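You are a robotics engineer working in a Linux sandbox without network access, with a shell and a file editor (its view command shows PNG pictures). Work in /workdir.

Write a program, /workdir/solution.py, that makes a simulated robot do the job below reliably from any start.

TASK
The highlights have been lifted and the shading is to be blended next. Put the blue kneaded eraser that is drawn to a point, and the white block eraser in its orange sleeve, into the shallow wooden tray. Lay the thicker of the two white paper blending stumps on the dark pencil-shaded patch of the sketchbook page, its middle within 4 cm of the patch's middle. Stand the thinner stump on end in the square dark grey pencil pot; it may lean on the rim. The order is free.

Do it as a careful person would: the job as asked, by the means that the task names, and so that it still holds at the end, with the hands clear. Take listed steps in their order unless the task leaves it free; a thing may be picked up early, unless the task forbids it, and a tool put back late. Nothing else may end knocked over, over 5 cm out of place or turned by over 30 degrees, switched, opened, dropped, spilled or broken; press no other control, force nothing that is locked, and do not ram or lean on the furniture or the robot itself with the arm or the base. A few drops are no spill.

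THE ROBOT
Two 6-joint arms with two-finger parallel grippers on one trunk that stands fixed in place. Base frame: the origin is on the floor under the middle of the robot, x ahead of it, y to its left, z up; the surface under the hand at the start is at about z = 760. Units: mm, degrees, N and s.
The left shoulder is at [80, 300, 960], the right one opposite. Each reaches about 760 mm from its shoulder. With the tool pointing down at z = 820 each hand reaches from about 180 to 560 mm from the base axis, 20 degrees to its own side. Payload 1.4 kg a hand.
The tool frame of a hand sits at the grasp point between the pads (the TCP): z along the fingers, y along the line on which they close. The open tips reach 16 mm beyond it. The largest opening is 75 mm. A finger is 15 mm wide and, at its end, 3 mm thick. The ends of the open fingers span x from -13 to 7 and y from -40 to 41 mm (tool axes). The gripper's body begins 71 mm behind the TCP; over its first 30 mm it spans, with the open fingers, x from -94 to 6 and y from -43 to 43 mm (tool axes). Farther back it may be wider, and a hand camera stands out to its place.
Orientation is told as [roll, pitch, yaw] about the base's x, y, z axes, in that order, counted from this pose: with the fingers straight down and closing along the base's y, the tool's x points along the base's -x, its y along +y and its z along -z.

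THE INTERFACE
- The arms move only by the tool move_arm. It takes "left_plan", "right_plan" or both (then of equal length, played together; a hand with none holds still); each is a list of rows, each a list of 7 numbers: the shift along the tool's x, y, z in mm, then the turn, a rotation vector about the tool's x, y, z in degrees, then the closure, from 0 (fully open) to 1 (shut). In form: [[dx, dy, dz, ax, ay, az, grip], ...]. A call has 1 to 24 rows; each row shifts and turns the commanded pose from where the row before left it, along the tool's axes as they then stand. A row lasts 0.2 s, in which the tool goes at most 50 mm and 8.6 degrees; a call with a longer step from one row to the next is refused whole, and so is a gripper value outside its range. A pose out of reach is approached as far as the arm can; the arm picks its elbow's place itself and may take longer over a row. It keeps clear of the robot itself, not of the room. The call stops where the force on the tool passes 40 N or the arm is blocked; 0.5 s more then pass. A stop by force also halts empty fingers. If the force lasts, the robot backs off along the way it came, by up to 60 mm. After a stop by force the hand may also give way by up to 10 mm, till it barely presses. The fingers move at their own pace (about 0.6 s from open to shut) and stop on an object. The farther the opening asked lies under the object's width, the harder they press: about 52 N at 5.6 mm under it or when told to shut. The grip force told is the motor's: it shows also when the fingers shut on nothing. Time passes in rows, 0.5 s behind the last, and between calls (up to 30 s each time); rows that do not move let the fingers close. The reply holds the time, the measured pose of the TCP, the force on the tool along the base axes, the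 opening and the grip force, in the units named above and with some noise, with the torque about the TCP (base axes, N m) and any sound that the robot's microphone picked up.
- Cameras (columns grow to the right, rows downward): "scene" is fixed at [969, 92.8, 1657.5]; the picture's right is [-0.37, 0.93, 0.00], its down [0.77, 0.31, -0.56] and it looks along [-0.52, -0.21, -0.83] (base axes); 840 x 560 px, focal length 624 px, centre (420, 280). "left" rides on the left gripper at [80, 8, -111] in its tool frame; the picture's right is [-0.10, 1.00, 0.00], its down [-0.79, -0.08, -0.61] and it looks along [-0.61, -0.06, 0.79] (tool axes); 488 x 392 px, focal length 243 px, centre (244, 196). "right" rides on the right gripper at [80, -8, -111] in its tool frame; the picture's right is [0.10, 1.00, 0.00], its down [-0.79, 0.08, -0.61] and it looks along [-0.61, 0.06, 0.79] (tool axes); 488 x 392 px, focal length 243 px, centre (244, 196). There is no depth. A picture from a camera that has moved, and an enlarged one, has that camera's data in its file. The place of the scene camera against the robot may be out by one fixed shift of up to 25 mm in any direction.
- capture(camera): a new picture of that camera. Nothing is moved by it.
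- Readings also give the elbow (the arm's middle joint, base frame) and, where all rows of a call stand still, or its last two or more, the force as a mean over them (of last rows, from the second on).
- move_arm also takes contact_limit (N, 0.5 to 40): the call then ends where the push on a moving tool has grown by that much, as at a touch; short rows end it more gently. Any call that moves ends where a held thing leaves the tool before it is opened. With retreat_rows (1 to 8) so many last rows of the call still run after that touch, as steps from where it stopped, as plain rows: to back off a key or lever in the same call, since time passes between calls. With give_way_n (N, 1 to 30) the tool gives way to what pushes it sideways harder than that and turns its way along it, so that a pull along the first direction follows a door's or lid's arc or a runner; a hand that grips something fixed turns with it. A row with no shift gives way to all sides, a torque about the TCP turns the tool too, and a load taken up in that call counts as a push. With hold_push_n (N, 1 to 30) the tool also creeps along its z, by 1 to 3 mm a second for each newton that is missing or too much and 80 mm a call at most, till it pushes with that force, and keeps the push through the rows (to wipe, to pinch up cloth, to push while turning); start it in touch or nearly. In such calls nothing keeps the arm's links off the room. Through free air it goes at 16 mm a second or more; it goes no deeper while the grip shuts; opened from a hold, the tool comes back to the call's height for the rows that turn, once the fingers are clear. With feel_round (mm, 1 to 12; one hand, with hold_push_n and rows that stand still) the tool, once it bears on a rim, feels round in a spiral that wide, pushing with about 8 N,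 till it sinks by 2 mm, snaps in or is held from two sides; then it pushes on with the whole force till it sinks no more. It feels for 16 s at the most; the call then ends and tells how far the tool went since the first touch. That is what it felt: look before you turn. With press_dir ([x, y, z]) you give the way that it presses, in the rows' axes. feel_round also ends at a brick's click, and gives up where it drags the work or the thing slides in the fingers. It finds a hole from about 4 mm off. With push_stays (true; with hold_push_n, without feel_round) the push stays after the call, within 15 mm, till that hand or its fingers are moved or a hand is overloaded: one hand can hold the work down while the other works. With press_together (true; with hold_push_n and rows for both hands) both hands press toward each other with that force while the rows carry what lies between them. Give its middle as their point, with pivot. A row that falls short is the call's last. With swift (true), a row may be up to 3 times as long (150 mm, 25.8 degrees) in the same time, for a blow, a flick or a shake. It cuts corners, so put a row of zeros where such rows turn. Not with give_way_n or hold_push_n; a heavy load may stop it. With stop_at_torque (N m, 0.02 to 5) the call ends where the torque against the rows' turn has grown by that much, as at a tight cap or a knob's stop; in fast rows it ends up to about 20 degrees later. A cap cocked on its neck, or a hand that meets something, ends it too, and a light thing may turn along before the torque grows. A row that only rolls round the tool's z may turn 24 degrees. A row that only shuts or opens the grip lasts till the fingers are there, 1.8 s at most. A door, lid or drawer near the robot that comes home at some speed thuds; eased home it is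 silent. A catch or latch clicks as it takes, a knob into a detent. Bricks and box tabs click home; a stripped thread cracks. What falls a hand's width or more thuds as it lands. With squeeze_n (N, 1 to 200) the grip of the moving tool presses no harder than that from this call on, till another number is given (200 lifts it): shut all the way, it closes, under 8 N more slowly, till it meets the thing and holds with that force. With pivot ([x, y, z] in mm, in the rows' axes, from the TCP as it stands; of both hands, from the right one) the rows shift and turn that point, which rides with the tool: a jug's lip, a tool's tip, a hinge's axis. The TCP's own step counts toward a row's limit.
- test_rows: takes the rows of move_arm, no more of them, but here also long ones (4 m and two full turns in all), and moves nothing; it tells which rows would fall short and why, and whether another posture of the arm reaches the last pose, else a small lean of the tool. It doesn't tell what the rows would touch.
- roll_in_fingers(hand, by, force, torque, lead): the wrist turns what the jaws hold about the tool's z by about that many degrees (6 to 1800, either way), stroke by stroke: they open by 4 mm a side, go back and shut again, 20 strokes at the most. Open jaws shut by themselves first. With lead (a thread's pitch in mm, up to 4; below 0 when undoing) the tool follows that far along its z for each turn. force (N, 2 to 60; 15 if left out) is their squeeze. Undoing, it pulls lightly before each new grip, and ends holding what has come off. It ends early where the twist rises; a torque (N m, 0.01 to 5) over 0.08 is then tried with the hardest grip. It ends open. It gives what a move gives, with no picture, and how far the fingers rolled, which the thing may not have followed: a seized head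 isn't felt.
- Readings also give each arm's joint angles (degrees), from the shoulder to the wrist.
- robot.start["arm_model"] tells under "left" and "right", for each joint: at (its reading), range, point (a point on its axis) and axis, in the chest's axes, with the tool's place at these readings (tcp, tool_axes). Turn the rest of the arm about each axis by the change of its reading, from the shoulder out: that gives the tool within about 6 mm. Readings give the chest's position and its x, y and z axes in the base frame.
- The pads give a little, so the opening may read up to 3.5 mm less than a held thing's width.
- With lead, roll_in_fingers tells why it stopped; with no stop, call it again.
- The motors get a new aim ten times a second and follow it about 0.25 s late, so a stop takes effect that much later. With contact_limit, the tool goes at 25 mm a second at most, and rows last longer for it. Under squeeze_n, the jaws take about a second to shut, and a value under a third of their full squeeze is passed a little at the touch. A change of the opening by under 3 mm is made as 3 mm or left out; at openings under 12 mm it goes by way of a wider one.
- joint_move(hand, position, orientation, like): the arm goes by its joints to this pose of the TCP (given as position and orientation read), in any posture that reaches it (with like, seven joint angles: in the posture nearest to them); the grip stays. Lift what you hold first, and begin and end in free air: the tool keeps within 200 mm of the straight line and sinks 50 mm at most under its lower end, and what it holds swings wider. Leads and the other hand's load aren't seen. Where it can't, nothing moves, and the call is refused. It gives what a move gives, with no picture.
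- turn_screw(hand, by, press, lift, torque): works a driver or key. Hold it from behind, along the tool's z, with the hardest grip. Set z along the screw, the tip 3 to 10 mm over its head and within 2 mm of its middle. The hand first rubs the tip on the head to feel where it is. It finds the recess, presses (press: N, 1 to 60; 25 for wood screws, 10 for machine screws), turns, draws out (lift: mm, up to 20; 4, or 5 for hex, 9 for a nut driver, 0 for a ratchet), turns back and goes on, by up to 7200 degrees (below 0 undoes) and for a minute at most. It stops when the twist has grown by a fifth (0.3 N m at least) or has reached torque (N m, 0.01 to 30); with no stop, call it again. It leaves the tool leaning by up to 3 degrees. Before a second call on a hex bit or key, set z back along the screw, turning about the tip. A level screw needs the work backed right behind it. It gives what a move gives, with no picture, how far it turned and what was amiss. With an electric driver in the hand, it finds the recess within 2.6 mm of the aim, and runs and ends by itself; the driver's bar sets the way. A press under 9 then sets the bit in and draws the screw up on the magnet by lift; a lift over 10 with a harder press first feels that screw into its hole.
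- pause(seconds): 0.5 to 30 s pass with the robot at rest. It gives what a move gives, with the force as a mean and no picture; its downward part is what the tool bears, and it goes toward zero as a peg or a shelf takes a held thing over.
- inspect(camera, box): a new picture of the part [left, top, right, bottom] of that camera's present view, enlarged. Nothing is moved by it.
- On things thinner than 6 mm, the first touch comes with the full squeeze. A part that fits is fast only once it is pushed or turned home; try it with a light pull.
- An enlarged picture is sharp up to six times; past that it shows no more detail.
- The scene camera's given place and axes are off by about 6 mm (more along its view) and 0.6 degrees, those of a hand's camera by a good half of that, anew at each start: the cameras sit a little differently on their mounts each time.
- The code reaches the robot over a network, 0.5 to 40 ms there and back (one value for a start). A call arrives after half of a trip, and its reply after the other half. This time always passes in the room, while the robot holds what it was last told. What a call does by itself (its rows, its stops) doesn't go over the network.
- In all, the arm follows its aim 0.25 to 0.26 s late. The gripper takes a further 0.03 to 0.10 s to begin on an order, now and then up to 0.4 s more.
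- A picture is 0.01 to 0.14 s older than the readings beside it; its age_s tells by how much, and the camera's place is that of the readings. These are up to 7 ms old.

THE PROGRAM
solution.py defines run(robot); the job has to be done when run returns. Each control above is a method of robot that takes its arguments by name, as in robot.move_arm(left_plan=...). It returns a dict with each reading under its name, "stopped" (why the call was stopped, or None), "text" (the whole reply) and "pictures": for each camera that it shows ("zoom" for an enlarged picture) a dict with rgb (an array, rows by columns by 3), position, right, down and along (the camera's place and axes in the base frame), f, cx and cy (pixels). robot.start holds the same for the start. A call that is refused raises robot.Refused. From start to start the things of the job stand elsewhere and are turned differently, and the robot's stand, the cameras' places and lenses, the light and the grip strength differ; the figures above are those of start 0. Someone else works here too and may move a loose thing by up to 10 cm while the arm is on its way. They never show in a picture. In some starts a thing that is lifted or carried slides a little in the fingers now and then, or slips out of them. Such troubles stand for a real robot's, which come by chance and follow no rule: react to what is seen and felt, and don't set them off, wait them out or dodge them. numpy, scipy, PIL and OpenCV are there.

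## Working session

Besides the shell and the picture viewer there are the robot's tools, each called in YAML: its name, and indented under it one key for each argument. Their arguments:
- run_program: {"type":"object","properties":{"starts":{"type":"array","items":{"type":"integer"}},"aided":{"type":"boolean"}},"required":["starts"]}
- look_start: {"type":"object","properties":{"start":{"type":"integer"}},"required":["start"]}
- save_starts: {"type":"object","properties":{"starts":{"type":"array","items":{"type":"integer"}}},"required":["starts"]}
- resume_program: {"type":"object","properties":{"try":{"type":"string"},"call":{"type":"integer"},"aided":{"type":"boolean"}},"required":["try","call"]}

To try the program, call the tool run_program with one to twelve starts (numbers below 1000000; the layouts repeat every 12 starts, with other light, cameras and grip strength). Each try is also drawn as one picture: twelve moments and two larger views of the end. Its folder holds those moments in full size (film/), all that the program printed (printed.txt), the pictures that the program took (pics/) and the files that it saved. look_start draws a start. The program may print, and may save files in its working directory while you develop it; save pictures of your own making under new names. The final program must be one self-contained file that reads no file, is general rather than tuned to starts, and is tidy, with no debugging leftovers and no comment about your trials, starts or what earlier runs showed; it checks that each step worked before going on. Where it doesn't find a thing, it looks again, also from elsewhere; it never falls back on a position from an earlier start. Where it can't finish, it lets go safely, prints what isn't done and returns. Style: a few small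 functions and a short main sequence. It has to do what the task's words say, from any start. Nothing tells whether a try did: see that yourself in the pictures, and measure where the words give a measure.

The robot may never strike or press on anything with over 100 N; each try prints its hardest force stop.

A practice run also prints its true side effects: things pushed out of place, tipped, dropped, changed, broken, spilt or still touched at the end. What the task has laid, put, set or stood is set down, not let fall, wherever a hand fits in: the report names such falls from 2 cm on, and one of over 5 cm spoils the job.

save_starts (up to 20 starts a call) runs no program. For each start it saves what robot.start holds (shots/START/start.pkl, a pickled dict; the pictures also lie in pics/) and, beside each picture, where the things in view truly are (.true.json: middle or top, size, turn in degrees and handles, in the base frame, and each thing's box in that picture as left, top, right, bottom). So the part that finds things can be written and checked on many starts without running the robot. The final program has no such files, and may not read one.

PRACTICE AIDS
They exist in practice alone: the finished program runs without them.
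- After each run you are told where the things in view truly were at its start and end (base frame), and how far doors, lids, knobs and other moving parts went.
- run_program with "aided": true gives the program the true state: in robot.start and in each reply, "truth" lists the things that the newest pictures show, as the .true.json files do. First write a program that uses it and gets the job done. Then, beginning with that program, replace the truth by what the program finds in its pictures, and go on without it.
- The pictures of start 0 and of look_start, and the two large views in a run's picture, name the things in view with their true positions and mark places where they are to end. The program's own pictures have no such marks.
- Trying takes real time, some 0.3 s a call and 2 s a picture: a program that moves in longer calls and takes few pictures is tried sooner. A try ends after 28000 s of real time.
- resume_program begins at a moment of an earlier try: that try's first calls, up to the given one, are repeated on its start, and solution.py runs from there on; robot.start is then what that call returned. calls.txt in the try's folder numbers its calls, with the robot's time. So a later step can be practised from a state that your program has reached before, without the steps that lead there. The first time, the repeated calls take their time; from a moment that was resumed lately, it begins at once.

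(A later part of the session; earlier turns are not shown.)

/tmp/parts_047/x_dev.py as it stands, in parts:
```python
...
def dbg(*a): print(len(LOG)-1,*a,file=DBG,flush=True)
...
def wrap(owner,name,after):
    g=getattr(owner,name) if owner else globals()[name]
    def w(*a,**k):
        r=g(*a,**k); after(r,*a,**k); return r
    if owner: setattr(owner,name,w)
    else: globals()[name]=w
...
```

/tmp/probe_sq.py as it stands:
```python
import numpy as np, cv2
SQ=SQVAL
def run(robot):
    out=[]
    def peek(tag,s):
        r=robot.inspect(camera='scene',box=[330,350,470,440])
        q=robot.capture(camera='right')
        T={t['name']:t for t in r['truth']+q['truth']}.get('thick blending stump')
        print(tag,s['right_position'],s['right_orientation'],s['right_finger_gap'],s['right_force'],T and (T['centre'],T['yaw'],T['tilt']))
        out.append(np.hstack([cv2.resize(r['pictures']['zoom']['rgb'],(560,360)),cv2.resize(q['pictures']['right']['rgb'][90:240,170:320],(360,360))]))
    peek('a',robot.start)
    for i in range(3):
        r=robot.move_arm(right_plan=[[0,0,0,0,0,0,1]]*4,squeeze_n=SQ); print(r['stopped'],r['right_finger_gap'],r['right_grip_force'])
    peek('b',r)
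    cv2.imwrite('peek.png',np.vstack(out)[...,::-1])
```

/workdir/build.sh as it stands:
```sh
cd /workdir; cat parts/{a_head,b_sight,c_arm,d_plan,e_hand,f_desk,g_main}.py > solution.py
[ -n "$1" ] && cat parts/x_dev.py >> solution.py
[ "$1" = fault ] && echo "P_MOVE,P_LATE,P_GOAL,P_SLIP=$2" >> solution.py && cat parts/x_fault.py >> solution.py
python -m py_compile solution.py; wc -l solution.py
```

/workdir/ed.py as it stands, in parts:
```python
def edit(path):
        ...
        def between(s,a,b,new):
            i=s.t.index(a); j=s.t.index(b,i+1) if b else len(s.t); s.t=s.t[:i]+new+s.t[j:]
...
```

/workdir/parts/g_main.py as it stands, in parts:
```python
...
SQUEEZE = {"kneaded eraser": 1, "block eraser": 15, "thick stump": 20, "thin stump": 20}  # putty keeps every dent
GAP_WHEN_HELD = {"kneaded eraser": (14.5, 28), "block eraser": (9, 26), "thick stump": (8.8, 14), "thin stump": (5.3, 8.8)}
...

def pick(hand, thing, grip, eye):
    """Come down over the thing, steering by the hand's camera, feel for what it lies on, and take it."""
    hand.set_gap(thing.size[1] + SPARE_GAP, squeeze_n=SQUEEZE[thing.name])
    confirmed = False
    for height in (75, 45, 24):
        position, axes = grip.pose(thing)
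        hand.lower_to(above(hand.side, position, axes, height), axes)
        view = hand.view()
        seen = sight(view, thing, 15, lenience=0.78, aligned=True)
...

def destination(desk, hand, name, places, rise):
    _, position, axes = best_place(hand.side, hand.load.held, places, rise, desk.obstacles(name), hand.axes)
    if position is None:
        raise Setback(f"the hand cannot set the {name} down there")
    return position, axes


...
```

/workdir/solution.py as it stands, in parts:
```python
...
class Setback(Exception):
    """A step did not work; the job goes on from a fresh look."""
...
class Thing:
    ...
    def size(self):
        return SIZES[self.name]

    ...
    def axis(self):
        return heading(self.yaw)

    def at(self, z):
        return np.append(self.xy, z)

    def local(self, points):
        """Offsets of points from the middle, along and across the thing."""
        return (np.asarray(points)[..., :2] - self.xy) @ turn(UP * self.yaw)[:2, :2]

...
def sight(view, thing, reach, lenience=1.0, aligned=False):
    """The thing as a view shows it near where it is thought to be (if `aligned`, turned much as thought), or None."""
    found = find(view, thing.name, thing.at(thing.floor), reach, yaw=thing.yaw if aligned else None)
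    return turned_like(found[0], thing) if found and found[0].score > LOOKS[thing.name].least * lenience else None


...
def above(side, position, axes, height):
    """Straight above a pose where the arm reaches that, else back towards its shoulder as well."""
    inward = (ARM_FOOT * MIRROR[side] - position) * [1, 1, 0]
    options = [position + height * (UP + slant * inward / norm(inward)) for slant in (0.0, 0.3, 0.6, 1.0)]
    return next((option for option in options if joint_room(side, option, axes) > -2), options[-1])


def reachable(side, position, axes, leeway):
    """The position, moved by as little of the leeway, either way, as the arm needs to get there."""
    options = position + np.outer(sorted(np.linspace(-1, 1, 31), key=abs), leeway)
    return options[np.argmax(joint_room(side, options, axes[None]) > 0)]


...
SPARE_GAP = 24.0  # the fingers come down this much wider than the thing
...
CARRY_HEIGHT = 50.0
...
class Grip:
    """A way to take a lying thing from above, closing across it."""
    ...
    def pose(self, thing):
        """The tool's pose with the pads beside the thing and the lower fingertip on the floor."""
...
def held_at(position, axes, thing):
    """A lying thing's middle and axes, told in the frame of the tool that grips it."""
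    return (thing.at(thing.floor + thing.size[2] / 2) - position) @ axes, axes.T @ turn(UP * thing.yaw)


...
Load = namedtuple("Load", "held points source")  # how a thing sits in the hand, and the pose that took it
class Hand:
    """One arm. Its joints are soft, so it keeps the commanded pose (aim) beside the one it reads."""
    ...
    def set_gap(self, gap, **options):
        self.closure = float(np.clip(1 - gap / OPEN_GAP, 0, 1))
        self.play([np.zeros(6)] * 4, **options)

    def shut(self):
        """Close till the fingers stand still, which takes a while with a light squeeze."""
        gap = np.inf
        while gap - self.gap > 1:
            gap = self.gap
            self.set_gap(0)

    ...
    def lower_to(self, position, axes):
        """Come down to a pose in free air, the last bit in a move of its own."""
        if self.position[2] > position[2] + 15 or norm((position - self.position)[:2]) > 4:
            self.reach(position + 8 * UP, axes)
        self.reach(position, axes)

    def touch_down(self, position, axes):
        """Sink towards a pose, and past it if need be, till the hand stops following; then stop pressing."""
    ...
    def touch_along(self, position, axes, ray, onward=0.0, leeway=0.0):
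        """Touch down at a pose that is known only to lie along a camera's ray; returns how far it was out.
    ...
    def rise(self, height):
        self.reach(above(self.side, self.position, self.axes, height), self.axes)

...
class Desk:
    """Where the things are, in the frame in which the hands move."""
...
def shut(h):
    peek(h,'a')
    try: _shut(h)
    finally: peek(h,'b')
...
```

run_program:
  starts: [4012,2044,2068,2140,2020,64]
  aided: true

```text
start 4012: the program ran to its end; ended at 132 s after 85 calls; force stops 0; side effects: thick blending stump was let fall 3 cm into its place; picture: runs/051_start4012/film.png
truly, at the start (base frame, mm): pointed kneaded eraser middle [613.0, 102.0, 773.0]; wooden tool tray middle [462.0, -117.0, 769.0], turned 82.0 degrees; white block eraser middle [330.0, -84.0, 766.0], turned -16.0 degrees; thick blending stump middle [685.0, -25.0, 771.0], turned 178.0 degrees; sketchbook middle [724.0, -20.0, 763.0], turned 177.0 degrees; thin blending stump middle [223.0, -17.0, 764.0], turned 106.0 degrees; pencil pot middle [439.0, 175.0, 809.0], turned -91.0 degrees; plain ear cup middle [580.0, 299.0, 801.0], turned to 0.0 degrees (shut 0.0, open 95.0); folding headphones middle [618.0, 312.0, 784.0], turned -90.0 degrees; sketchbook cover middle [693.0, -450.0, 755.0], turned to -2.0 degrees (shut 180.0, open 0.0); mobile phone middle [745.0, 94.0, 771.0], turned 177.0 degrees; eraser case lid middle [697.0, 580.0, 787.0], turned to -0.0 degrees (shut 0.0, open 120.0); eraser case middle [700.0, 580.0, 773.0], turned -90.0 degrees
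truly, at the end (base frame, mm): pointed kneaded eraser middle [613.0, 102.0, 773.0]; wooden tool tray middle [462.0, -117.0, 769.0], turned 82.0 degrees; white block eraser middle [330.0, -84.0, 766.0], turned -16.0 degrees; thick blending stump middle [691.0, -27.0, 771.0], turned -175.0 degrees; sketchbook middle [724.0, -20.0, 763.0], turned 177.0 degrees; thin blending stump middle [223.0, -17.0, 764.0], turned 106.0 degrees; pencil pot middle [439.0, 175.0, 809.0], turned -91.0 degrees
truly, parts that move: plain ear cup turns from 0 (shut) to 95 (open) degrees: 0 at the start, 0 to 0 on the way, 0 at the end; sketchbook cover turns from 180 (shut) to 0 (open) degrees: -2 at the start, -2 to -2 on the way, -2 at the end; eraser case lid turns from 0 (shut) to 120 (open) degrees: -0 at the start, -0 to -0 on the way, -0 at the end; phone volume key slides from 0 (shut) to 1 (open) mm: -0 at the start, -0 to -0 on the way, -0 at the end; phone power key slides from 0 (shut) to 1 (open) mm: -0 at the start, -0 to -0 on the way, -0 at the end
Setback with the thick stump: the fingers did not close on the thick stump
Not done: the kneaded eraser is not at the tray.
Not done: the block eraser is not at the tray.
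Not done: the thick stump is not at the patch.
Not done: the thin stump is not at the pot.

start 2044: the program ran to its end; ended at 84 s after 43 calls; force stops 0; side effects: none; picture: runs/051_start2044/film.png
truly, at the start (base frame, mm): pointed kneaded eraser middle [613.0, 102.0, 773.0]; wooden tool tray middle [462.0, -117.0, 769.0], turned 82.0 degrees; white block eraser middle [330.0, -84.0, 766.0], turned -16.0 degrees; thick blending stump middle [685.0, -25.0, 771.0], turned 178.0 degrees; sketchbook middle [724.0, -20.0, 763.0], turned 177.0 degrees; thin blending stump middle [223.0, -17.0, 764.0], turned 106.0 degrees; pencil pot middle [439.0, 175.0, 809.0], turned -91.0 degrees; plain ear cup middle [580.0, 299.0, 801.0], turned to 0.0 degrees (shut 0.0, open 95.0); folding headphones middle [618.0, 312.0, 784.0], turned -90.0 degrees; white eraser chip middle [616.0, 252.0, 762.0], turned -90.0 degrees; keyed ear cup middle [672.0, 321.0, 800.0], turned to 0.0 degrees (shut 0.0, open 95.0); sketchbook cover middle [693.0, -450.0, 755.0], turned to -2.0 degrees (shut 180.0, open 0.0); mobile phone middle [745.0, 94.0, 771.0], turned 177.0 degrees; eraser case lid middle [697.0, 580.0, 787.0], turned to -0.0 degrees (shut 0.0, open 120.0); eraser case middle [700.0, 580.0, 773.0], turned -90.0 degrees
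truly, at the end (base frame, mm): pointed kneaded eraser middle [613.0, 102.0, 773.0]; wooden tool tray middle [462.0, -117.0, 769.0], turned 82.0 degrees; white block eraser middle [330.0, -84.0, 766.0], turned -16.0 degrees; thick blending stump middle [677.0, 39.0, 771.0], turned -109.0 degrees; sketchbook middle [724.0, -20.0, 763.0], turned 177.0 degrees; thin blending stump middle [223.0, -17.0, 764.0], turned 106.0 degrees; pencil pot middle [439.0, 175.0, 809.0], turned -91.0 degrees
truly, parts that move: plain ear cup turns from 0 (shut) to 95 (open) degrees: 0 at the start, 0 to 0 on the way, 0 at the end; keyed ear cup turns from 0 (shut) to 95 (open) degrees: 0 at the start, 0 to 0 on the way, 0 at the end; sketchbook cover turns from 180 (shut) to 0 (open) degrees: -2 at the start, -2 to -2 on the way, -2 at the end; eraser case lid turns from 0 (shut) to 120 (open) degrees: -0 at the start, -0 to -0 on the way, -0 at the end; phone volume key slides from 0 (shut) to 1 (open) mm: -0 at the start, -0 to -0 on the way, -0 at the end; phone power key slides from 0 (shut) to 1 (open) mm: -0 at the start, -0 to -0 on the way, -0 at the end
Setback with the thick stump: the fingers did not close on the thick stump
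Setback with the thick stump: neither hand can take the thick stump there
Not done: the kneaded eraser is not at the tray.
Not done: the block eraser is not at the tray.
Not done: the thick stump is not at the patch.
Not done: the thin stump is not at the pot.

start 2068: the program ran to its end; ended at 73 s after 46 calls; force stops 0; side effects: thick blending stump was let fall 4 cm into its place; picture: runs/051_start2068/film.png
truly, at the start (base frame, mm): pointed kneaded eraser middle [613.0, 102.0, 773.0]; wooden tool tray middle [462.0, -117.0, 769.0], turned 82.0 degrees; white block eraser middle [330.0, -84.0, 766.0], turned -16.0 degrees; thick blending stump middle [685.0, -25.0, 771.0], turned 178.0 degrees; sketchbook middle [724.0, -20.0, 763.0], turned 177.0 degrees; thin blending stump middle [223.0, -17.0, 764.0], turned 106.0 degrees; pencil pot middle [439.0, 175.0, 809.0], turned -91.0 degrees; plain ear cup middle [580.0, 299.0, 801.0], turned to 0.0 degrees (shut 0.0, open 95.0); folding headphones middle [618.0, 312.0, 784.0], turned -90.0 degrees; white eraser chip middle [616.0, 252.0, 762.0], turned -90.0 degrees; keyed ear cup middle [672.0, 321.0, 800.0], turned to 0.0 degrees (shut 0.0, open 95.0); sketchbook cover middle [693.0, -450.0, 755.0], turned to -2.0 degrees (shut 180.0, open 0.0); mobile phone middle [745.0, 94.0, 771.0], turned 177.0 degrees; eraser case lid middle [697.0, 580.0, 787.0], turned to -0.0 degrees (shut 0.0, open 120.0); eraser case middle [700.0, 580.0, 773.0], turned -90.0 degrees
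truly, at the end (base frame, mm): pointed kneaded eraser middle [613.0, 102.0, 773.0]; wooden tool tray middle [462.0, -117.0, 769.0], turned 82.0 degrees; white block eraser middle [330.0, -84.0, 766.0], turned -16.0 degrees; thick blending stump middle [673.0, -35.0, 771.0], turned 179.0 degrees; sketchbook middle [724.0, -20.0, 763.0], turned 177.0 degrees; thin blending stump middle [223.0, -17.0, 764.0], turned 106.0 degrees; pencil pot middle [439.0, 175.0, 809.0], turned -91.0 degrees
truly, parts that move: plain ear cup turns from 0 (shut) to 95 (open) degrees: 0 at the start, 0 to 0 on the way, 0 at the end; keyed ear cup turns from 0 (shut) to 95 (open) degrees: 0 at the start, 0 to 0 on the way, 0 at the end; sketchbook cover turns from 180 (shut) to 0 (open) degrees: -2 at the start, -2 to -2 on the way, -2 at the end; eraser case lid turns from 0 (shut) to 120 (open) degrees: -0 at the start, -0 to -0 on the way, -0 at the end; headphones power key slides from 0 (shut) to 1 (open) mm: -0 at the start, -0 to -0 on the way, -0 at the end; phone volume key slides from 0 (shut) to 1 (open) mm: -0 at the start, -0 to -0 on the way, -0 at the end; phone power key slides from 0 (shut) to 1 (open) mm: -0 at the start, -0 to -0 on the way, -0 at the end
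Not done: the kneaded eraser is not at the tray.
Not done: the block eraser is not at the tray.
Not done: the thick stump is not at the patch.
Not done: the thin stump is not at the pot.

start 2140: the program ran to its end; ended at 72 s after 46 calls; force stops 0; side effects: thick blending stump was let fall 4 cm into its place; picture: runs/051_start2140/film.png
truly, at the start (base frame, mm): pointed kneaded eraser middle [613.0, 102.0, 773.0]; wooden tool tray middle [462.0, -117.0, 769.0], turned 82.0 degrees; white block eraser middle [330.0, -84.0, 766.0], turned -16.0 degrees; thick blending stump middle [685.0, -25.0, 771.0], turned 178.0 degrees; sketchbook middle [724.0, -20.0, 763.0], turned 177.0 degrees; thin blending stump middle [223.0, -17.0, 764.0], turned 106.0 degrees; pencil pot middle [439.0, 175.0, 809.0], turned -91.0 degrees; plain ear cup middle [580.0, 299.0, 801.0], turned to 0.0 degrees (shut 0.0, open 95.0); folding headphones middle [618.0, 312.0, 784.0], turned -90.0 degrees; keyed ear cup middle [672.0, 321.0, 800.0], turned to 0.0 degrees (shut 0.0, open 95.0); sketchbook cover middle [693.0, -450.0, 755.0], turned to -2.0 degrees (shut 180.0, open 0.0); mobile phone middle [745.0, 94.0, 771.0], turned 177.0 degrees; eraser case lid middle [697.0, 580.0, 787.0], turned to -0.0 degrees (shut 0.0, open 120.0); eraser case middle [700.0, 580.0, 773.0], turned -90.0 degrees
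truly, at the end (base frame, mm): pointed kneaded eraser middle [613.0, 102.0, 773.0]; wooden tool tray middle [462.0, -117.0, 769.0], turned 82.0 degrees; white block eraser middle [330.0, -84.0, 766.0], turned -16.0 degrees; thick blending stump middle [671.0, -27.0, 771.0], turned 174.0 degrees; sketchbook middle [724.0, -20.0, 763.0], turned 177.0 degrees; thin blending stump middle [223.0, -17.0, 764.0], turned 106.0 degrees; pencil pot middle [439.0, 175.0, 809.0], turned -91.0 degrees
truly, parts that move: plain ear cup turns from 0 (shut) to 95 (open) degrees: 0 at the start, 0 to 0 on the way, 0 at the end; keyed ear cup turns from 0 (shut) to 95 (open) degrees: 0 at the start, 0 to 0 on the way, 0 at the end; sketchbook cover turns from 180 (shut) to 0 (open) degrees: -2 at the start, -2 to -2 on the way, -2 at the end; eraser case lid turns from 0 (shut) to 120 (open) degrees: -0 at the start, -0 to -0 on the way, -0 at the end; phone volume key slides from 0 (shut) to 1 (open) mm: -0 at the start, -0 to -0 on the way, -0 at the end; phone power key slides from 0 (shut) to 1 (open) mm: -0 at the start, -0 to -0 on the way, -0 at the end
Not done: the kneaded eraser is not at the tray.
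Not done: the block eraser is not at the tray.
Not done: the thick stump is not at the patch.
Not done: the thin stump is not at the pot.

start 2020: the program ran to its end; ended at 72 s after 46 calls; force stops 0; side effects: thick blending stump was let fall 3 cm into its place; picture: runs/051_start2020/film.png
truly, at the start (base frame, mm): pointed kneaded eraser middle [613.0, 102.0, 773.0]; wooden tool tray middle [462.0, -117.0, 769.0], turned 82.0 degrees; white block eraser middle [330.0, -84.0, 766.0], turned -16.0 degrees; thick blending stump middle [685.0, -25.0, 771.0], turned 178.0 degrees; sketchbook middle [724.0, -20.0, 763.0], turned 177.0 degrees; thin blending stump middle [223.0, -17.0, 764.0], turned 106.0 degrees; pencil pot middle [439.0, 175.0, 809.0], turned -91.0 degrees; plain ear cup middle [580.0, 299.0, 801.0], turned to 0.0 degrees (shut 0.0, open 95.0); folding headphones middle [618.0, 312.0, 784.0], turned -90.0 degrees; white eraser chip middle [616.0, 252.0, 762.0], turned -90.0 degrees; keyed ear cup middle [672.0, 321.0, 800.0], turned to 0.0 degrees (shut 0.0, open 95.0); sketchbook cover middle [693.0, -450.0, 755.0], turned to -2.0 degrees (shut 180.0, open 0.0); mobile phone middle [745.0, 94.0, 771.0], turned 177.0 degrees; eraser case lid middle [697.0, 580.0, 787.0], turned to -0.0 degrees (shut 0.0, open 120.0); eraser case middle [700.0, 580.0, 773.0], turned -90.0 degrees
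truly, at the end (base frame, mm): pointed kneaded eraser middle [613.0, 102.0, 773.0]; wooden tool tray middle [462.0, -117.0, 769.0], turned 82.0 degrees; white block eraser middle [330.0, -84.0, 766.0], turned -16.0 degrees; thick blending stump middle [670.0, -40.0, 771.0], turned 178.0 degrees; sketchbook middle [724.0, -20.0, 763.0], turned 177.0 degrees; thin blending stump middle [223.0, -17.0, 764.0], turned 106.0 degrees; pencil pot middle [439.0, 175.0, 809.0], turned -91.0 degrees
truly, parts that move: plain ear cup turns from 0 (shut) to 95 (open) degrees: 0 at the start, 0 to 0 on the way, 0 at the end; keyed ear cup turns from 0 (shut) to 95 (open) degrees: 0 at the start, 0 to 0 on the way, 0 at the end; sketchbook cover turns from 180 (shut) to 0 (open) degrees: -2 at the start, -2 to -2 on the way, -2 at the end; eraser case lid turns from 0 (shut) to 120 (open) degrees: -0 at the start, -0 to -0 on the way, -0 at the end; headphones power key slides from 0 (shut) to 1 (open) mm: -0 at the start, -0 to -0 on the way, -0 at the end; phone volume key slides from 0 (shut) to 1 (open) mm: -0 at the start, -0 to -0 on the way, -0 at the end; phone power key slides from 0 (shut) to 1 (open) mm: -0 at the start, -0 to -0 on the way, -0 at the end
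Not done: the kneaded eraser is not at the tray.
Not done: the block eraser is not at the tray.
Not done: the thick stump is not at the patch.
Not done: the thin stump is not at the pot.

start 64: the program ran to its end; ended at 102 s after 64 calls; force stops 0; side effects: none; picture: runs/051_start64/film.png
truly, at the start (base frame, mm): pointed kneaded eraser middle [613.0, 102.0, 773.0]; wooden tool tray middle [462.0, -117.0, 769.0], turned 82.0 degrees; white block eraser middle [330.0, -84.0, 766.0], turned -16.0 degrees; thick blending stump middle [685.0, -25.0, 771.0], turned 178.0 degrees; sketchbook middle [724.0, -20.0, 763.0], turned 177.0 degrees; thin blending stump middle [223.0, -17.0, 764.0], turned 106.0 degrees; pencil pot middle [439.0, 175.0, 809.0], turned -91.0 degrees; plain ear cup middle [580.0, 299.0, 801.0], turned to 0.0 degrees (shut 0.0, open 95.0); folding headphones middle [618.0, 312.0, 784.0], turned -90.0 degrees; keyed ear cup middle [672.0, 321.0, 800.0], turned to 0.0 degrees (shut 0.0, open 95.0); sketchbook cover middle [693.0, -450.0, 755.0], turned to -2.0 degrees (shut 180.0, open 0.0); mobile phone middle [745.0, 94.0, 771.0], turned 177.0 degrees; eraser case lid middle [697.0, 580.0, 787.0], turned to -0.0 degrees (shut 0.0, open 120.0); eraser case middle [700.0, 580.0, 773.0], turned -90.0 degrees
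truly, at the end (base frame, mm): pointed kneaded eraser middle [613.0, 102.0, 773.0]; wooden tool tray middle [462.0, -117.0, 769.0], turned 82.0 degrees; white block eraser middle [330.0, -84.0, 766.0], turned -16.0 degrees; thick blending stump middle [693.0, -24.0, 771.0], turned 180.0 degrees; sketchbook middle [724.0, -20.0, 763.0], turned 177.0 degrees; thin blending stump middle [223.0, -17.0, 764.0], turned 106.0 degrees; pencil pot middle [439.0, 175.0, 809.0], turned -91.0 degrees; orange pencil middle [400.0, 900.0, 764.0], turned -90.0 degrees
truly, parts that move: plain ear cup turns from 0 (shut) to 95 (open) degrees: 0 at the start, 0 to 0 on the way, 0 at the end; keyed ear cup turns from 0 (shut) to 95 (open) degrees: 0 at the start, 0 to 0 on the way, 0 at the end; sketchbook cover turns from 180 (shut) to 0 (open) degrees: -2 at the start, -2 to -2 on the way, -2 at the end; eraser case lid turns from 0 (shut) to 120 (open) degrees: -0 at the start, -0 to -0 on the way, -0 at the end; headphones power key slides from 0 (shut) to 1 (open) mm: -0 at the start, -0 to -0 on the way, -0 at the end; phone volume key slides from 0 (shut) to 1 (open) mm: -0 at the start, -0 to -0 on the way, -0 at the end; phone power key slides from 0 (shut) to 1 (open) mm: -0 at the start, -0 to -0 on the way, -0 at the end
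Setback with the thick stump: the hand cannot set the thick stump down there
Not done: the kneaded eraser is not at the tray.
Not done: the block eraser is not at the tray.
Not done: the thick stump is not at the patch.
Not done: the thin stump is not at the pot.
```

```bash
cd /workdir; for s in 4012 2044 2068 2140 2020 64; do echo == $s; grep -v -e "^[0-9]* end" -e survey runs/051_start$s/dbg.txt | cut -c1-150; done; python - <<'EOF'
import cv2,glob,numpy as np
rows=[]
for s in (4012,2044):
    f=sorted(glob.glob(f'/workdir/runs/051_start{s}/peek*.png'))[:2]
    rows.append(np.hstack([cv2.imread(x) for x in f]))
cv2.imwrite('/workdir/v/pk.png',np.vstack(rows))
EOF
```

```text
== 4012
6 plan thick stump right 50 0 46 0 
9  recog thick 0.63 (-22,-13,5) 8.0
13  sight pick thick 0.72 (-26,-10,5)
16  sight pick thick 0.52 (-28,-10,8)
19  sight pick thick 0.50 (-48,-12,8)
24  touch [3. 1. 8.] 36.0
29  touch [-1. -1. 10.] 36.0
29  PEEK a [659. -24. 803.] 36.0 ([685.0, -25.0, 771.0], 178.0, 0)
31  PEEK b [661. -23. 805.] 0.4 ([686.0, -29.0, 771.0], -179.0, 30)
31 SETBACK the fingers did not close on the thick stump
40 plan thick stump right -50 180 46 6 
43  recog thick 0.61 (-23,-13,3) 8.0
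47  sight pick thick 0.53 (-24,-8,3)
50  sight pick thick 0.55 (-20,-12,6)
53  sight pick None
58  touch [7. 3. 8.] 35.5
66  touch [5. 1. 1.] 35.5
66  PEEK a [650. -25. 796.] 35.5 ([694.0, -27.0, 771.0], -177.0, 30)
68  PEEK b [649. -25. 795.] 10.7 ([694.0, -26.0, 771.0], -175.0, 31)
69  gap 10.8
69  PEEK c [646. -25. 838.] 10.8 ([691.0, -27.0, 812.0], -175.0, 31)
== 2044
6 plan thick stump right 50 0 40 6 
9  recog thick 0.80 (-14,-13,4) 16.0
13  sight pick thick 0.72 (-6,-10,4)
16  sight pick thick 0.55 (3,-7,3)
19  sight pick thick 0.58 (-12,-16,1)
24  touch [ 4. -0. -2.] 36.1
24  PEEK a [640. -10. 795.] 36.1 ([690.0, -28.0, 771.0], 177.0, 30)
26  PEEK b [640.  -8. 794.] 0.0 ([678.0, 45.0, 771.0], -112.0, 180)
26 SETBACK the fingers did not close on the thick stump
27 MOVED phone [-2. -4.  0.] back_off/let_go/set_gap/play
35 SETBACK neither hand can take the thick stump there
== 2068
6 plan thick stump right 38 0 40 0 
9  recog thick 0.73 (13,-7,1) 24.0
13  sight pick thick 0.73 (11,-5,2)
16  sight pick thick 0.75 (8,-4,3)
19  sight pick None
25  touch [  6.   1. -10.] 36.0
31  touch [ 3.  0. -1.] 36.0
31  PEEK a [636. -21. 792.] 36.0 ([687.0, -25.0, 771.0], 179.0, 0)
33  PEEK b [636. -18. 792.] 10.7 ([688.0, -28.0, 772.0], 179.0, 0)
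34  gap 10.7
34  PEEK c [622. -27. 836.] 10.7 ([674.0, -35.0, 815.0], 179.0, 1)
== 2140
6 plan thick stump right -50 180 40 6 
9  recog thick 0.90 (-5,-9,2) 24.0
13  sight pick thick 0.51 (-17,-11,2)
16  sight pick thick 0.71 (-0,-5,3)
19  sight pick thick 0.57 (-8,-13,-1)
25  touch [ 8.  3. -9.] 36.2
31  touch [ 2. -0. -1.] 36.2
31  PEEK a [635.  -6. 795.] 36.2 ([686.0, -25.0, 771.0], 177.0, 0)
33  PEEK b [635.  -6. 795.] 10.8 ([687.0, -18.0, 772.0], 174.0, 1)
34  gap 10.8
34  PEEK c [618. -16. 837.] 10.8 ([672.0, -27.0, 813.0], 174.0, 1)
== 2020
6 plan thick stump right -50 180 40 0 
9  recog thick 0.86 (6,-8,4) 24.0
13  sight pick thick 0.61 (-7,-10,2)
16  sight pick thick 0.65 (7,-6,5)
18  sight pick thick 0.57 (11,-3,4)
24  touch [ 5.  2. -9.] 36.1
31  touch [6. 2. 3.] 36.1
31  PEEK a [640. -19. 796.] 36.1 ([687.0, -24.0, 771.0], 179.0, 0)
33  PEEK b [638. -21. 792.] 10.8 ([689.0, -32.0, 772.0], 179.0, 102)
34  gap 10.8
34  PEEK c [620. -30. 830.] 10.8 ([672.0, -40.0, 808.0], 179.0, 101)
== 64
6 plan thick stump right 50 0 40 0 
9  recog thick 0.86 (-18,-12,4) 8.0
9 plan thick stump right 50 0 46 0 
11  recog thick 0.79 (-22,-12,4) 8.0
15  sight pick thick 0.65 (-29,-9,3)
18  sight pick None
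21  sight pick None
26  touch [ 3.  2. 12.] 36.1
34  touch [ 3.  2. -5.] 36.1
34  PEEK a [649. -18. 793.] 36.1 ([690.0, -23.0, 771.0], 179.0, 0)
36  PEEK b [651. -17. 793.] 10.6 ([692.0, -26.0, 771.0], 180.0, 2)
37  gap 10.6
37  PEEK c [654. -14. 854.] 10.6 ([693.0, -23.0, 832.0], -180.0, 1)
37 SETBACK the hand cannot set the thick stump down there
49  touch [ 4.  2. -0.] 10.6
```

View /workdir/v/pk.png

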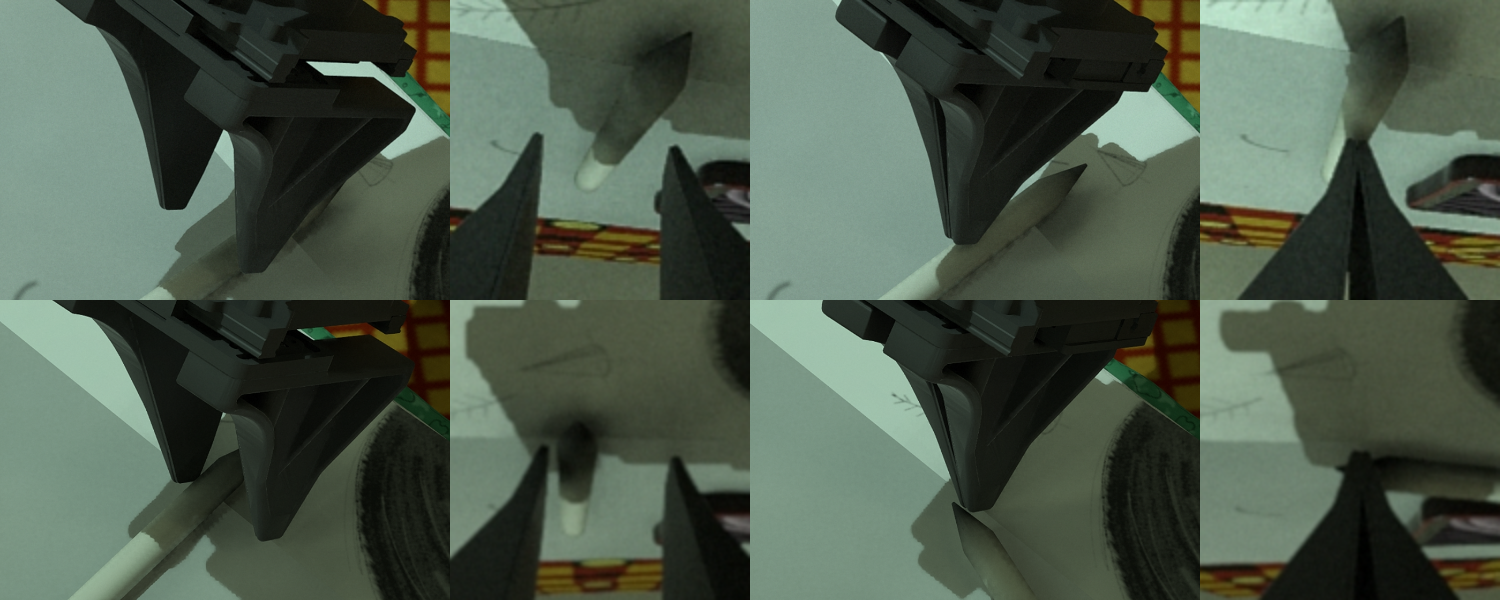

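```bash
cd /workdir; sed -n 20,36p runs/051_start2044/calls.txt | tr '\n' ';'; sed 's/SQVAL/3/' /tmp/probe_sq.py > solution.py
```

```text
20 47.6 s move_arm;21 48.4 s move_arm;22 49.5 s move_arm;23 50.2 s move_arm;24 51.0 s move_arm;25 51.0 s inspect;26 51.1 s capture;27 54.4 s move_arm;28 55.7 s move_arm;29 55.8 s inspect;30 55.8 s capture;31 57.8 s move_arm;32 60.1 s move_arm;33 63.3 s move_arm;34 68.6 s move_arm;35 69.5 s move_arm;36 69.5 s inspect;
```

resume_program:
  try: "051_start2044"
  call: 24
  aided: true

```text
start 2044: the program ran to its end; ended at 57 s after 7 calls; force stops 0; side effects: thick stump is still touched; picture: runs/052_start2044/film.png
truly, at the start (base frame, mm): pointed kneaded eraser middle [613.0, 102.0, 773.0]; wooden tool tray middle [462.0, -117.0, 769.0], turned 82.0 degrees; white block eraser middle [330.0, -84.0, 766.0], turned -16.0 degrees; thick blending stump middle [685.0, -25.0, 771.0], turned 178.0 degrees; sketchbook middle [724.0, -20.0, 763.0], turned 177.0 degrees; thin blending stump middle [223.0, -17.0, 764.0], turned 106.0 degrees; pencil pot middle [439.0, 175.0, 809.0], turned -91.0 degrees; plain ear cup middle [580.0, 299.0, 801.0], turned to 0.0 degrees (shut 0.0, open 95.0); folding headphones middle [618.0, 312.0, 784.0], turned -90.0 degrees; white eraser chip middle [616.0, 252.0, 762.0], turned -90.0 degrees; keyed ear cup middle [672.0, 321.0, 800.0], turned to 0.0 degrees (shut 0.0, open 95.0); sketchbook cover middle [693.0, -450.0, 755.0], turned to -2.0 degrees (shut 180.0, open 0.0); mobile phone middle [745.0, 94.0, 771.0], turned 177.0 degrees; eraser case lid middle [697.0, 580.0, 787.0], turned to -0.0 degrees (shut 0.0, open 120.0); eraser case middle [700.0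, 580.0, 773.0], turned -90.0 degrees
truly, at the end (base frame, mm): pointed kneaded eraser middle [613.0, 102.0, 773.0]; wooden tool tray middle [462.0, -117.0, 769.0], turned 82.0 degrees; white block eraser middle [330.0, -84.0, 766.0], turned -16.0 degrees; thick blending stump middle [692.0, -19.0, 771.0], turned 176.0 degrees; sketchbook middle [724.0, -20.0, 763.0], turned 177.0 degrees; thin blending stump middle [223.0, -17.0, 764.0], turned 106.0 degrees; pencil pot middle [439.0, 175.0, 809.0], turned -91.0 degrees; phone volume key middle [707.0, 57.0, 771.0], slid to -0.0 (shut 0.0, open 1.0); phone power key middle [708.0, 85.0, 771.0], slid to -0.0 (shut 0.0, open 1.0); thin paper sheet middle [784.0, -16.0, 765.0], its own corners [[941.0, 187.0, 764.0], [664.0, 210.0, 765.0], [627.0, -226.0, 765.0], [906.0, -222.0, 764.0]], 100% lying open; mobile phone middle [747.0, 96.0, 771.0], turned 178.0 degrees; white eraser chip middle [616.0, 252.0, 762.0], turned -90.0 degrees; plain ear cup middle [580.0, 299.0, 801.0], turned to 0.0 degrees (shut 0.0, open 95.0); keyed ear cup middle [672.0, 321.0, 800.0], turned to 0.0 degrees (shut 0.0, open 95.0); plain wooden pencil middle [889.0, 224.0, 763.0], turned 175.0 degrees; folding headphones middle [618.0, 312.0, 784.0], turned -90.0 degrees
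truly, parts that move: plain ear cup turns from 0 (shut) to 95 (open) degrees: 0 at the start, 0 to 0 on the way, 0 at the end; keyed ear cup turns from 0 (shut) to 95 (open) degrees: 0 at the start, 0 to 0 on the way, 0 at the end; sketchbook cover turns from 180 (shut) to 0 (open) degrees: -2 at the start, -2 to -2 on the way, -2 at the end; eraser case lid turns from 0 (shut) to 120 (open) degrees: -0 at the start, -0 to -0 on the way, -0 at the end; phone volume key slides from 0 (shut) to 1 (open) mm: -0 at the start, -0 to -0 on the way, -0 at the end; phone power key slides from 0 (shut) to 1 (open) mm: -0 at the start, -0 to -0 on the way, -0 at the end
a [640.2, -9.6, 794.7] [8.4, -41.0, -6.9] 36.1 [-9.5, -5.8, 0.5] ([690.0, -28.0, 771.0], 177.0, 30)
None 11.0 6.6
None 11.0 6.7
None 11.0 6.5
b [641.2, -9.1, 793.8] [8.2, -40.8, -6.8] 11.0 [-1.1, -1.2, 1.2] ([692.0, -19.0, 771.0], 176.0, 30)
```

```bash
cd /workdir; cat > /tmp/e.py <<'EOF'
from ed import edit
with edit('parts/g_main.py') as e:
    e.between("def pick(hand","def destination(",'''def descend(hand, thing, grip, eye):
    """Come down over the thing, steering by the hand's camera, and feel for what it lies on; returns it as found."""
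    confirmed = False
    for height in (75, 45, 24):
        position, axes = grip.pose(thing)
        hand.lower_to(above(hand.side, position, axes, height), axes)
        view = hand.view()
        seen = sight(view, thing, 15, lenience=0.78, aligned=True)
        if seen and (abs(thing.local(seen.xy)) < [24, 12]).all():
            thing, eye, confirmed = seen, view.origin, True
    if not confirmed:
        raise Setback(f"from close by, the {thing.name} does not show under the fingers")
    error = hand.touch_along(*grip.pose(thing), thing.at(thing.floor + thing.size[2] / 2) - eye,
                             leeway=0.2 * thing.size[0] * thing.axis)
    return replace(thing, xy=thing.xy + error[:2], floor=thing.floor + error[2])


def feel_for_shaft(hand, stump, grip):
    """Fingers that have shut on a stump's tapering end go on towards its middle, as far as the arm reaches."""
    inward, axes = -np.copysign(13, grip.shift) * stump.axis, grip.pose(stump)[1]
    for _ in range(2):
        if hand.gap > stump.size[1] - 2:
            return
        position = reachable(hand.side, hand.position + inward, axes, inward)
        hand.set_gap(stump.size[1] + SPARE_GAP)
        hand.rise(10)
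        hand.touch_down(position, axes)
        hand.shut()


def pick(hand, thing, grip, eye):
    """Take the thing and lift it. The fingers shut gently at first, so that it is not flicked away."""
    squeeze, (narrowest, widest) = SQUEEZE[thing.name], GAP_WHEN_HELD[thing.name]
    hand.set_gap(thing.size[1] + SPARE_GAP, squeeze_n=min(3, squeeze))
    thing = descend(hand, thing, grip, eye)
    middle, axes = held_at(hand.position, hand.axes, thing)
    hand.shut()
    if hand.gap > widest:  # fingertips that still bear on the floor can stall a light squeeze
        hand.rise(1.5)
        hand.shut()
    if abs(grip.shift) > 30:
        feel_for_shaft(hand, thing, grip)
    if hand.gap > narrowest:
        hand.set_gap(0, squeeze_n=squeeze)
    if not narrowest < hand.gap < widest:
        raise Setback(f"the fingers did not close on the {thing.name}")
    points = middle + np.outer(np.linspace(-0.5, 0.5, 7), axes[:, 0] * thing.size[0])
    hand.load = Load((middle, axes), points, (hand.position, hand.axes))
    hand.rise(CARRY_HEIGHT)


''')
EOF
python -c "import sys; sys.path.insert(0,'.'); exec(open('/tmp/e.py').read())"
cat >> parts/x_dev.py <<'EOF'
_note=Hand.note
def note(h,reply):
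    _note(h,reply); h.force=reply[f'{h.side}_grip_force']
Hand.note=note
wrap(Hand,'shut',lambda r,h: dbg(' shut',h.gap,h.force,h.position.round()))
wrap(None,'pick',lambda r,h,*a: dbg(' force',h.force))
EOF
cat > parts/x_thick.py <<'EOF'
# dev only: thick stump alone
_isdone=Desk.is_done
Desk.is_done=lambda d,n: n not in ONLY or _isdone(d,n)
ONLY=('thick stump',)
BIAS=0
_pose=Grip.pose
_descend=descend
def descend(hand,thing,grip,eye):
    if not BIAS or abs(grip.shift)<30: return _descend(hand,thing,grip,eye)
    t=_descend(hand,thing,replace(grip,shift=grip.shift+np.copysign(BIAS,grip.shift)),eye)
    return replace(t,xy=t.xy+np.copysign(BIAS,grip.shift)*t.axis[:2])
EOF
bash build.sh dev; cat parts/x_thick.py >> solution.py; echo "BIAS=20" >> solution.py; python -m py_compile solution.py
```

```text
1289 solution.py
```

run_program:
  starts: [4012,2044,2068]
  aided: true

```text
start 4012: the program ran to its end; ended at 101 s after 65 calls; force stops 0; side effects: none; picture: runs/053_start4012/film.png
truly, at the start (base frame, mm): pointed kneaded eraser middle [613.0, 102.0, 773.0]; wooden tool tray middle [462.0, -117.0, 769.0], turned 82.0 degrees; white block eraser middle [330.0, -84.0, 766.0], turned -16.0 degrees; thick blending stump middle [685.0, -25.0, 771.0], turned 178.0 degrees; sketchbook middle [724.0, -20.0, 763.0], turned 177.0 degrees; thin blending stump middle [223.0, -17.0, 764.0], turned 106.0 degrees; pencil pot middle [439.0, 175.0, 809.0], turned -91.0 degrees; plain ear cup middle [580.0, 299.0, 801.0], turned to 0.0 degrees (shut 0.0, open 95.0); folding headphones middle [618.0, 312.0, 784.0], turned -90.0 degrees; sketchbook cover middle [693.0, -450.0, 755.0], turned to -2.0 degrees (shut 180.0, open 0.0); mobile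 phone middle [745.0, 94.0, 771.0], turned 177.0 degrees; eraser case lid middle [697.0, 580.0, 787.0], turned to -0.0 degrees (shut 0.0, open 120.0); eraser case middle [700.0, 580.0, 773.0], turned -90.0 degrees
truly, at the end (base frame, mm): pointed kneaded eraser middle [631.0, 151.0, 773.0]; wooden tool tray middle [462.0, -117.0, 769.0], turned 82.0 degrees; white block eraser middle [330.0, -84.0, 766.0], turned -16.0 degrees; thick blending stump middle [614.0, 93.0, 771.0], turned -138.0 degrees; sketchbook middle [724.0, -20.0, 763.0], turned 177.0 degrees; thin blending stump middle [223.0, -17.0, 764.0], turned 106.0 degrees; pencil pot middle [439.0, 175.0, 809.0], turned -91.0 degrees
truly, parts that move: plain ear cup turns from 0 (shut) to 95 (open) degrees: 0 at the start, 0 to 0 on the way, 0 at the end; sketchbook cover turns from 180 (shut) to 0 (open) degrees: -2 at the start, -2 to -2 on the way, -2 at the end; eraser case lid turns from 0 (shut) to 120 (open) degrees: -0 at the start, -0 to -0 on the way, -0 at the end; phone volume key slides from 0 (shut) to 1 (open) mm: -0 at the start, -0 to -0 on the way, -0 at the end; phone power key slides from 0 (shut) to 1 (open) mm: -0 at the start, -0 to -0 on the way, -0 at the end; keyed ear cup turns from 0 (shut) to 95 (open) degrees: 0 at the start, 0 to 0 on the way, 0 at the end
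Not done: the kneaded eraser is not at the tray.
Not done: the block eraser is not at the tray.
The thick stump is at the patch.
Not done: the thin stump is not at the pot.

start 2044: the program ran to its end; ended at 105 s after 65 calls; force stops 0; side effects: none; picture: runs/053_start2044/film.png
truly, at the start (base frame, mm): pointed kneaded eraser middle [613.0, 102.0, 773.0]; wooden tool tray middle [462.0, -117.0, 769.0], turned 82.0 degrees; white block eraser middle [330.0, -84.0, 766.0], turned -16.0 degrees; thick blending stump middle [685.0, -25.0, 771.0], turned 178.0 degrees; sketchbook middle [724.0, -20.0, 763.0], turned 177.0 degrees; thin blending stump middle [223.0, -17.0, 764.0], turned 106.0 degrees; pencil pot middle [439.0, 175.0, 809.0], turned -91.0 degrees; plain ear cup middle [580.0, 299.0, 801.0], turned to 0.0 degrees (shut 0.0, open 95.0); folding headphones middle [618.0, 312.0, 784.0], turned -90.0 degrees; white eraser chip middle [616.0, 252.0, 762.0], turned -90.0 degrees; keyed ear cup middle [672.0, 321.0, 800.0], turned to 0.0 degrees (shut 0.0, open 95.0); sketchbook cover middle [693.0, -450.0, 755.0], turned to -2.0 degrees (shut 180.0, open 0.0); mobile phone middle [745.0, 94.0, 771.0], turned 177.0 degrees; eraser case lid middle [697.0, 580.0, 787.0], turned to -0.0 degrees (shut 0.0, open 120.0); eraser case middle [700.0, 580.0, 773.0], turned -90.0 degrees
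truly, at the end (base frame, mm): pointed kneaded eraser middle [635.0, 104.0, 772.0]; wooden tool tray middle [462.0, -117.0, 769.0], turned 82.0 degrees; white block eraser middle [330.0, -84.0, 766.0], turned -16.0 degrees; thick blending stump middle [603.0, 94.0, 771.0], turned -131.0 degrees; sketchbook middle [725.0, -21.0, 763.0], turned 177.0 degrees; thin blending stump middle [223.0, -17.0, 764.0], turned 106.0 degrees; pencil pot middle [439.0, 175.0, 809.0], turned -91.0 degrees
truly, parts that move: plain ear cup turns from 0 (shut) to 95 (open) degrees: 0 at the start, 0 to 0 on the way, 0 at the end; keyed ear cup turns from 0 (shut) to 95 (open) degrees: 0 at the start, 0 to 0 on the way, 0 at the end; sketchbook cover turns from 180 (shut) to 0 (open) degrees: -2 at the start, -2 to -2 on the way, -2 at the end; eraser case lid turns from 0 (shut) to 120 (open) degrees: -0 at the start, -0 to -0 on the way, -0 at the end; phone volume key slides from 0 (shut) to 1 (open) mm: -0 at the start, -0 to -0 on the way, -0 at the end; phone power key slides from 0 (shut) to 1 (open) mm: -0 at the start, -0 to -0 on the way, -0 at the end
Not done: the kneaded eraser is not at the tray.
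Not done: the block eraser is not at the tray.
The thick stump is at the patch.
Not done: the thin stump is not at the pot.

start 2068: the program ran to its end; ended at 93 s after 58 calls; force stops 0; side effects: none; picture: runs/053_start2068/film.png
truly, at the start (base frame, mm): pointed kneaded eraser middle [613.0, 102.0, 773.0]; wooden tool tray middle [462.0, -117.0, 769.0], turned 82.0 degrees; white block eraser middle [330.0, -84.0, 766.0], turned -16.0 degrees; thick blending stump middle [685.0, -25.0, 771.0], turned 178.0 degrees; sketchbook middle [724.0, -20.0, 763.0], turned 177.0 degrees; thin blending stump middle [223.0, -17.0, 764.0], turned 106.0 degrees; pencil pot middle [439.0, 175.0, 809.0], turned -91.0 degrees; plain ear cup middle [580.0, 299.0, 801.0], turned to 0.0 degrees (shut 0.0, open 95.0); folding headphones middle [618.0, 312.0, 784.0], turned -90.0 degrees; white eraser chip middle [616.0, 252.0, 762.0], turned -90.0 degrees; keyed ear cup middle [672.0, 321.0, 800.0], turned to 0.0 degrees (shut 0.0, open 95.0); sketchbook cover middle [693.0, -450.0, 755.0], turned to -2.0 degrees (shut 180.0, open 0.0); mobile phone middle [745.0, 94.0, 771.0], turned 177.0 degrees; eraser case lid middle [697.0, 580.0, 787.0], turned to -0.0 degrees (shut 0.0, open 120.0); eraser case middle [700.0, 580.0, 773.0], turned -90.0 degrees
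truly, at the end (base frame, mm): pointed kneaded eraser middle [614.0, 119.0, 772.0]; wooden tool tray middle [462.0, -117.0, 769.0], turned 82.0 degrees; white block eraser middle [330.0, -84.0, 766.0], turned -16.0 degrees; thick blending stump middle [613.0, 97.0, 771.0], turned -147.0 degrees; sketchbook middle [724.0, -20.0, 763.0], turned 177.0 degrees; thin blending stump middle [223.0, -17.0, 764.0], turned 106.0 degrees; pencil pot middle [439.0, 175.0, 809.0], turned -91.0 degrees
truly, parts that move: plain ear cup turns from 0 (shut) to 95 (open) degrees: 0 at the start, 0 to 0 on the way, 0 at the end; keyed ear cup turns from 0 (shut) to 95 (open) degrees: 0 at the start, 0 to 0 on the way, 0 at the end; sketchbook cover turns from 180 (shut) to 0 (open) degrees: -2 at the start, -2 to -2 on the way, -2 at the end; eraser case lid turns from 0 (shut) to 120 (open) degrees: -0 at the start, -0 to -0 on the way, -0 at the end; headphones power key slides from 0 (shut) to 1 (open) mm: -0 at the start, -0 to -0 on the way, -0 at the end; phone volume key slides from 0 (shut) to 1 (open) mm: -0 at the start, -0 to -0 on the way, -0 at the end; phone power key slides from 0 (shut) to 1 (open) mm: -0 at the start, -0 to -0 on the way, -0 at the end
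Not done: the kneaded eraser is not at the tray.
Not done: the block eraser is not at the tray.
The thick stump is at the patch.
Not done: the thin stump is not at the pot.
```

```bash
cd /workdir; for s in 4012 2044 2068; do echo == $s; grep -v -e "^[0-9]* end" -e survey -e "sight pick" -e "sight descend" runs/053_start$s/dbg.txt | cut -c1-150; done
```

```text
== 4012
6 plan thick stump right 50 0 46 0 
9  recog thick 0.68 (-22,-12,5) 8.0
25  touch [4. 3. 7.] 36.0
33  touch [ 3. -0. -2.] 36.0
35  shut 6.8 3.1 [619. -19. 792.]
41  touch [2. 2. 0.] 35.9
43  shut 11.1 7.2 [635. -16. 792.]
45  gap 10.7
45  force 19.1
47  recog patch 0.60 [605. 103.] 77 8.0
49 MOVED kneaded eraser [-1.  5.  1.] transfer/transfer/lay/set_down/lower_to/reach/follow/play
50 MOVED kneaded eraser [-1.  5.  0.] transfer/transfer/lay/set_down/touch_down/reach/follow/play
51 MOVED kneaded eraser [ 3. 18.  1.] transfer/transfer/lay/set_down/touch_down/reach/follow/play
52 MOVED kneaded eraser [16. 19. -1.] transfer/transfer/lay/set_down/touch_down/reach/follow/play
56  touch [ 2.  1. 18.] 10.7
== 2044
6 plan thick stump right 50 0 40 6 
9  recog thick 0.77 (-20,-14,4) 16.0
9 plan thick stump right 50 0 46 6 
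11  recog thick 0.72 (-33,-13,4) 8.0
26  touch [ 3. -1.  8.] 36.1
35  touch [ 3.  0. -2.] 36.1
37  shut 8.3 2.2 [618.  -9. 793.]
43  touch [3. 3. 1.] 36.3
45  shut 10.8 18.6 [634.  -7. 793.]
47  gap 10.8
47  force 18.1
49  recog patch 0.49 [598. 106.] 81 16.0
49 MOVED kneaded eraser [-6.  1.  0.] transfer/transfer/lay/set_down/travel/follow/play
51 MOVED kneaded eraser [15.  6.  1.] transfer/transfer/lay/set_down/touch_down/reach/follow/play
52 MOVED kneaded eraser [ 9. -4. -1.] transfer/transfer/lay/set_down/touch_down/reach/follow/play
56  touch [ 4.  2. 16.] 10.6
== 2068
6 plan thick stump right 38 0 40 0 
9  recog thick 0.69 (14,-6,1) 24.0
26  touch [  3.   2. -12.] 36.0
34  touch [0. 1. 1.] 36.0
36  shut 11.0 6.7 [634. -21. 792.]
38  gap 10.7
38  force 18.6
40  recog patch 0.74 [606. 106.] 84 16.0
43 MOVED kneaded eraser [ 0. 14.  0.] transfer/transfer/lay/set_down/touch_down/reach/follow/play
49  touch [ 1. -0. 14.] 10.7
```

```bash
cd /workdir; bash build.sh dev; awk 'length>130' parts/[a-g]_*.py | wc -l
```

```text
1289 solution.py
0
```

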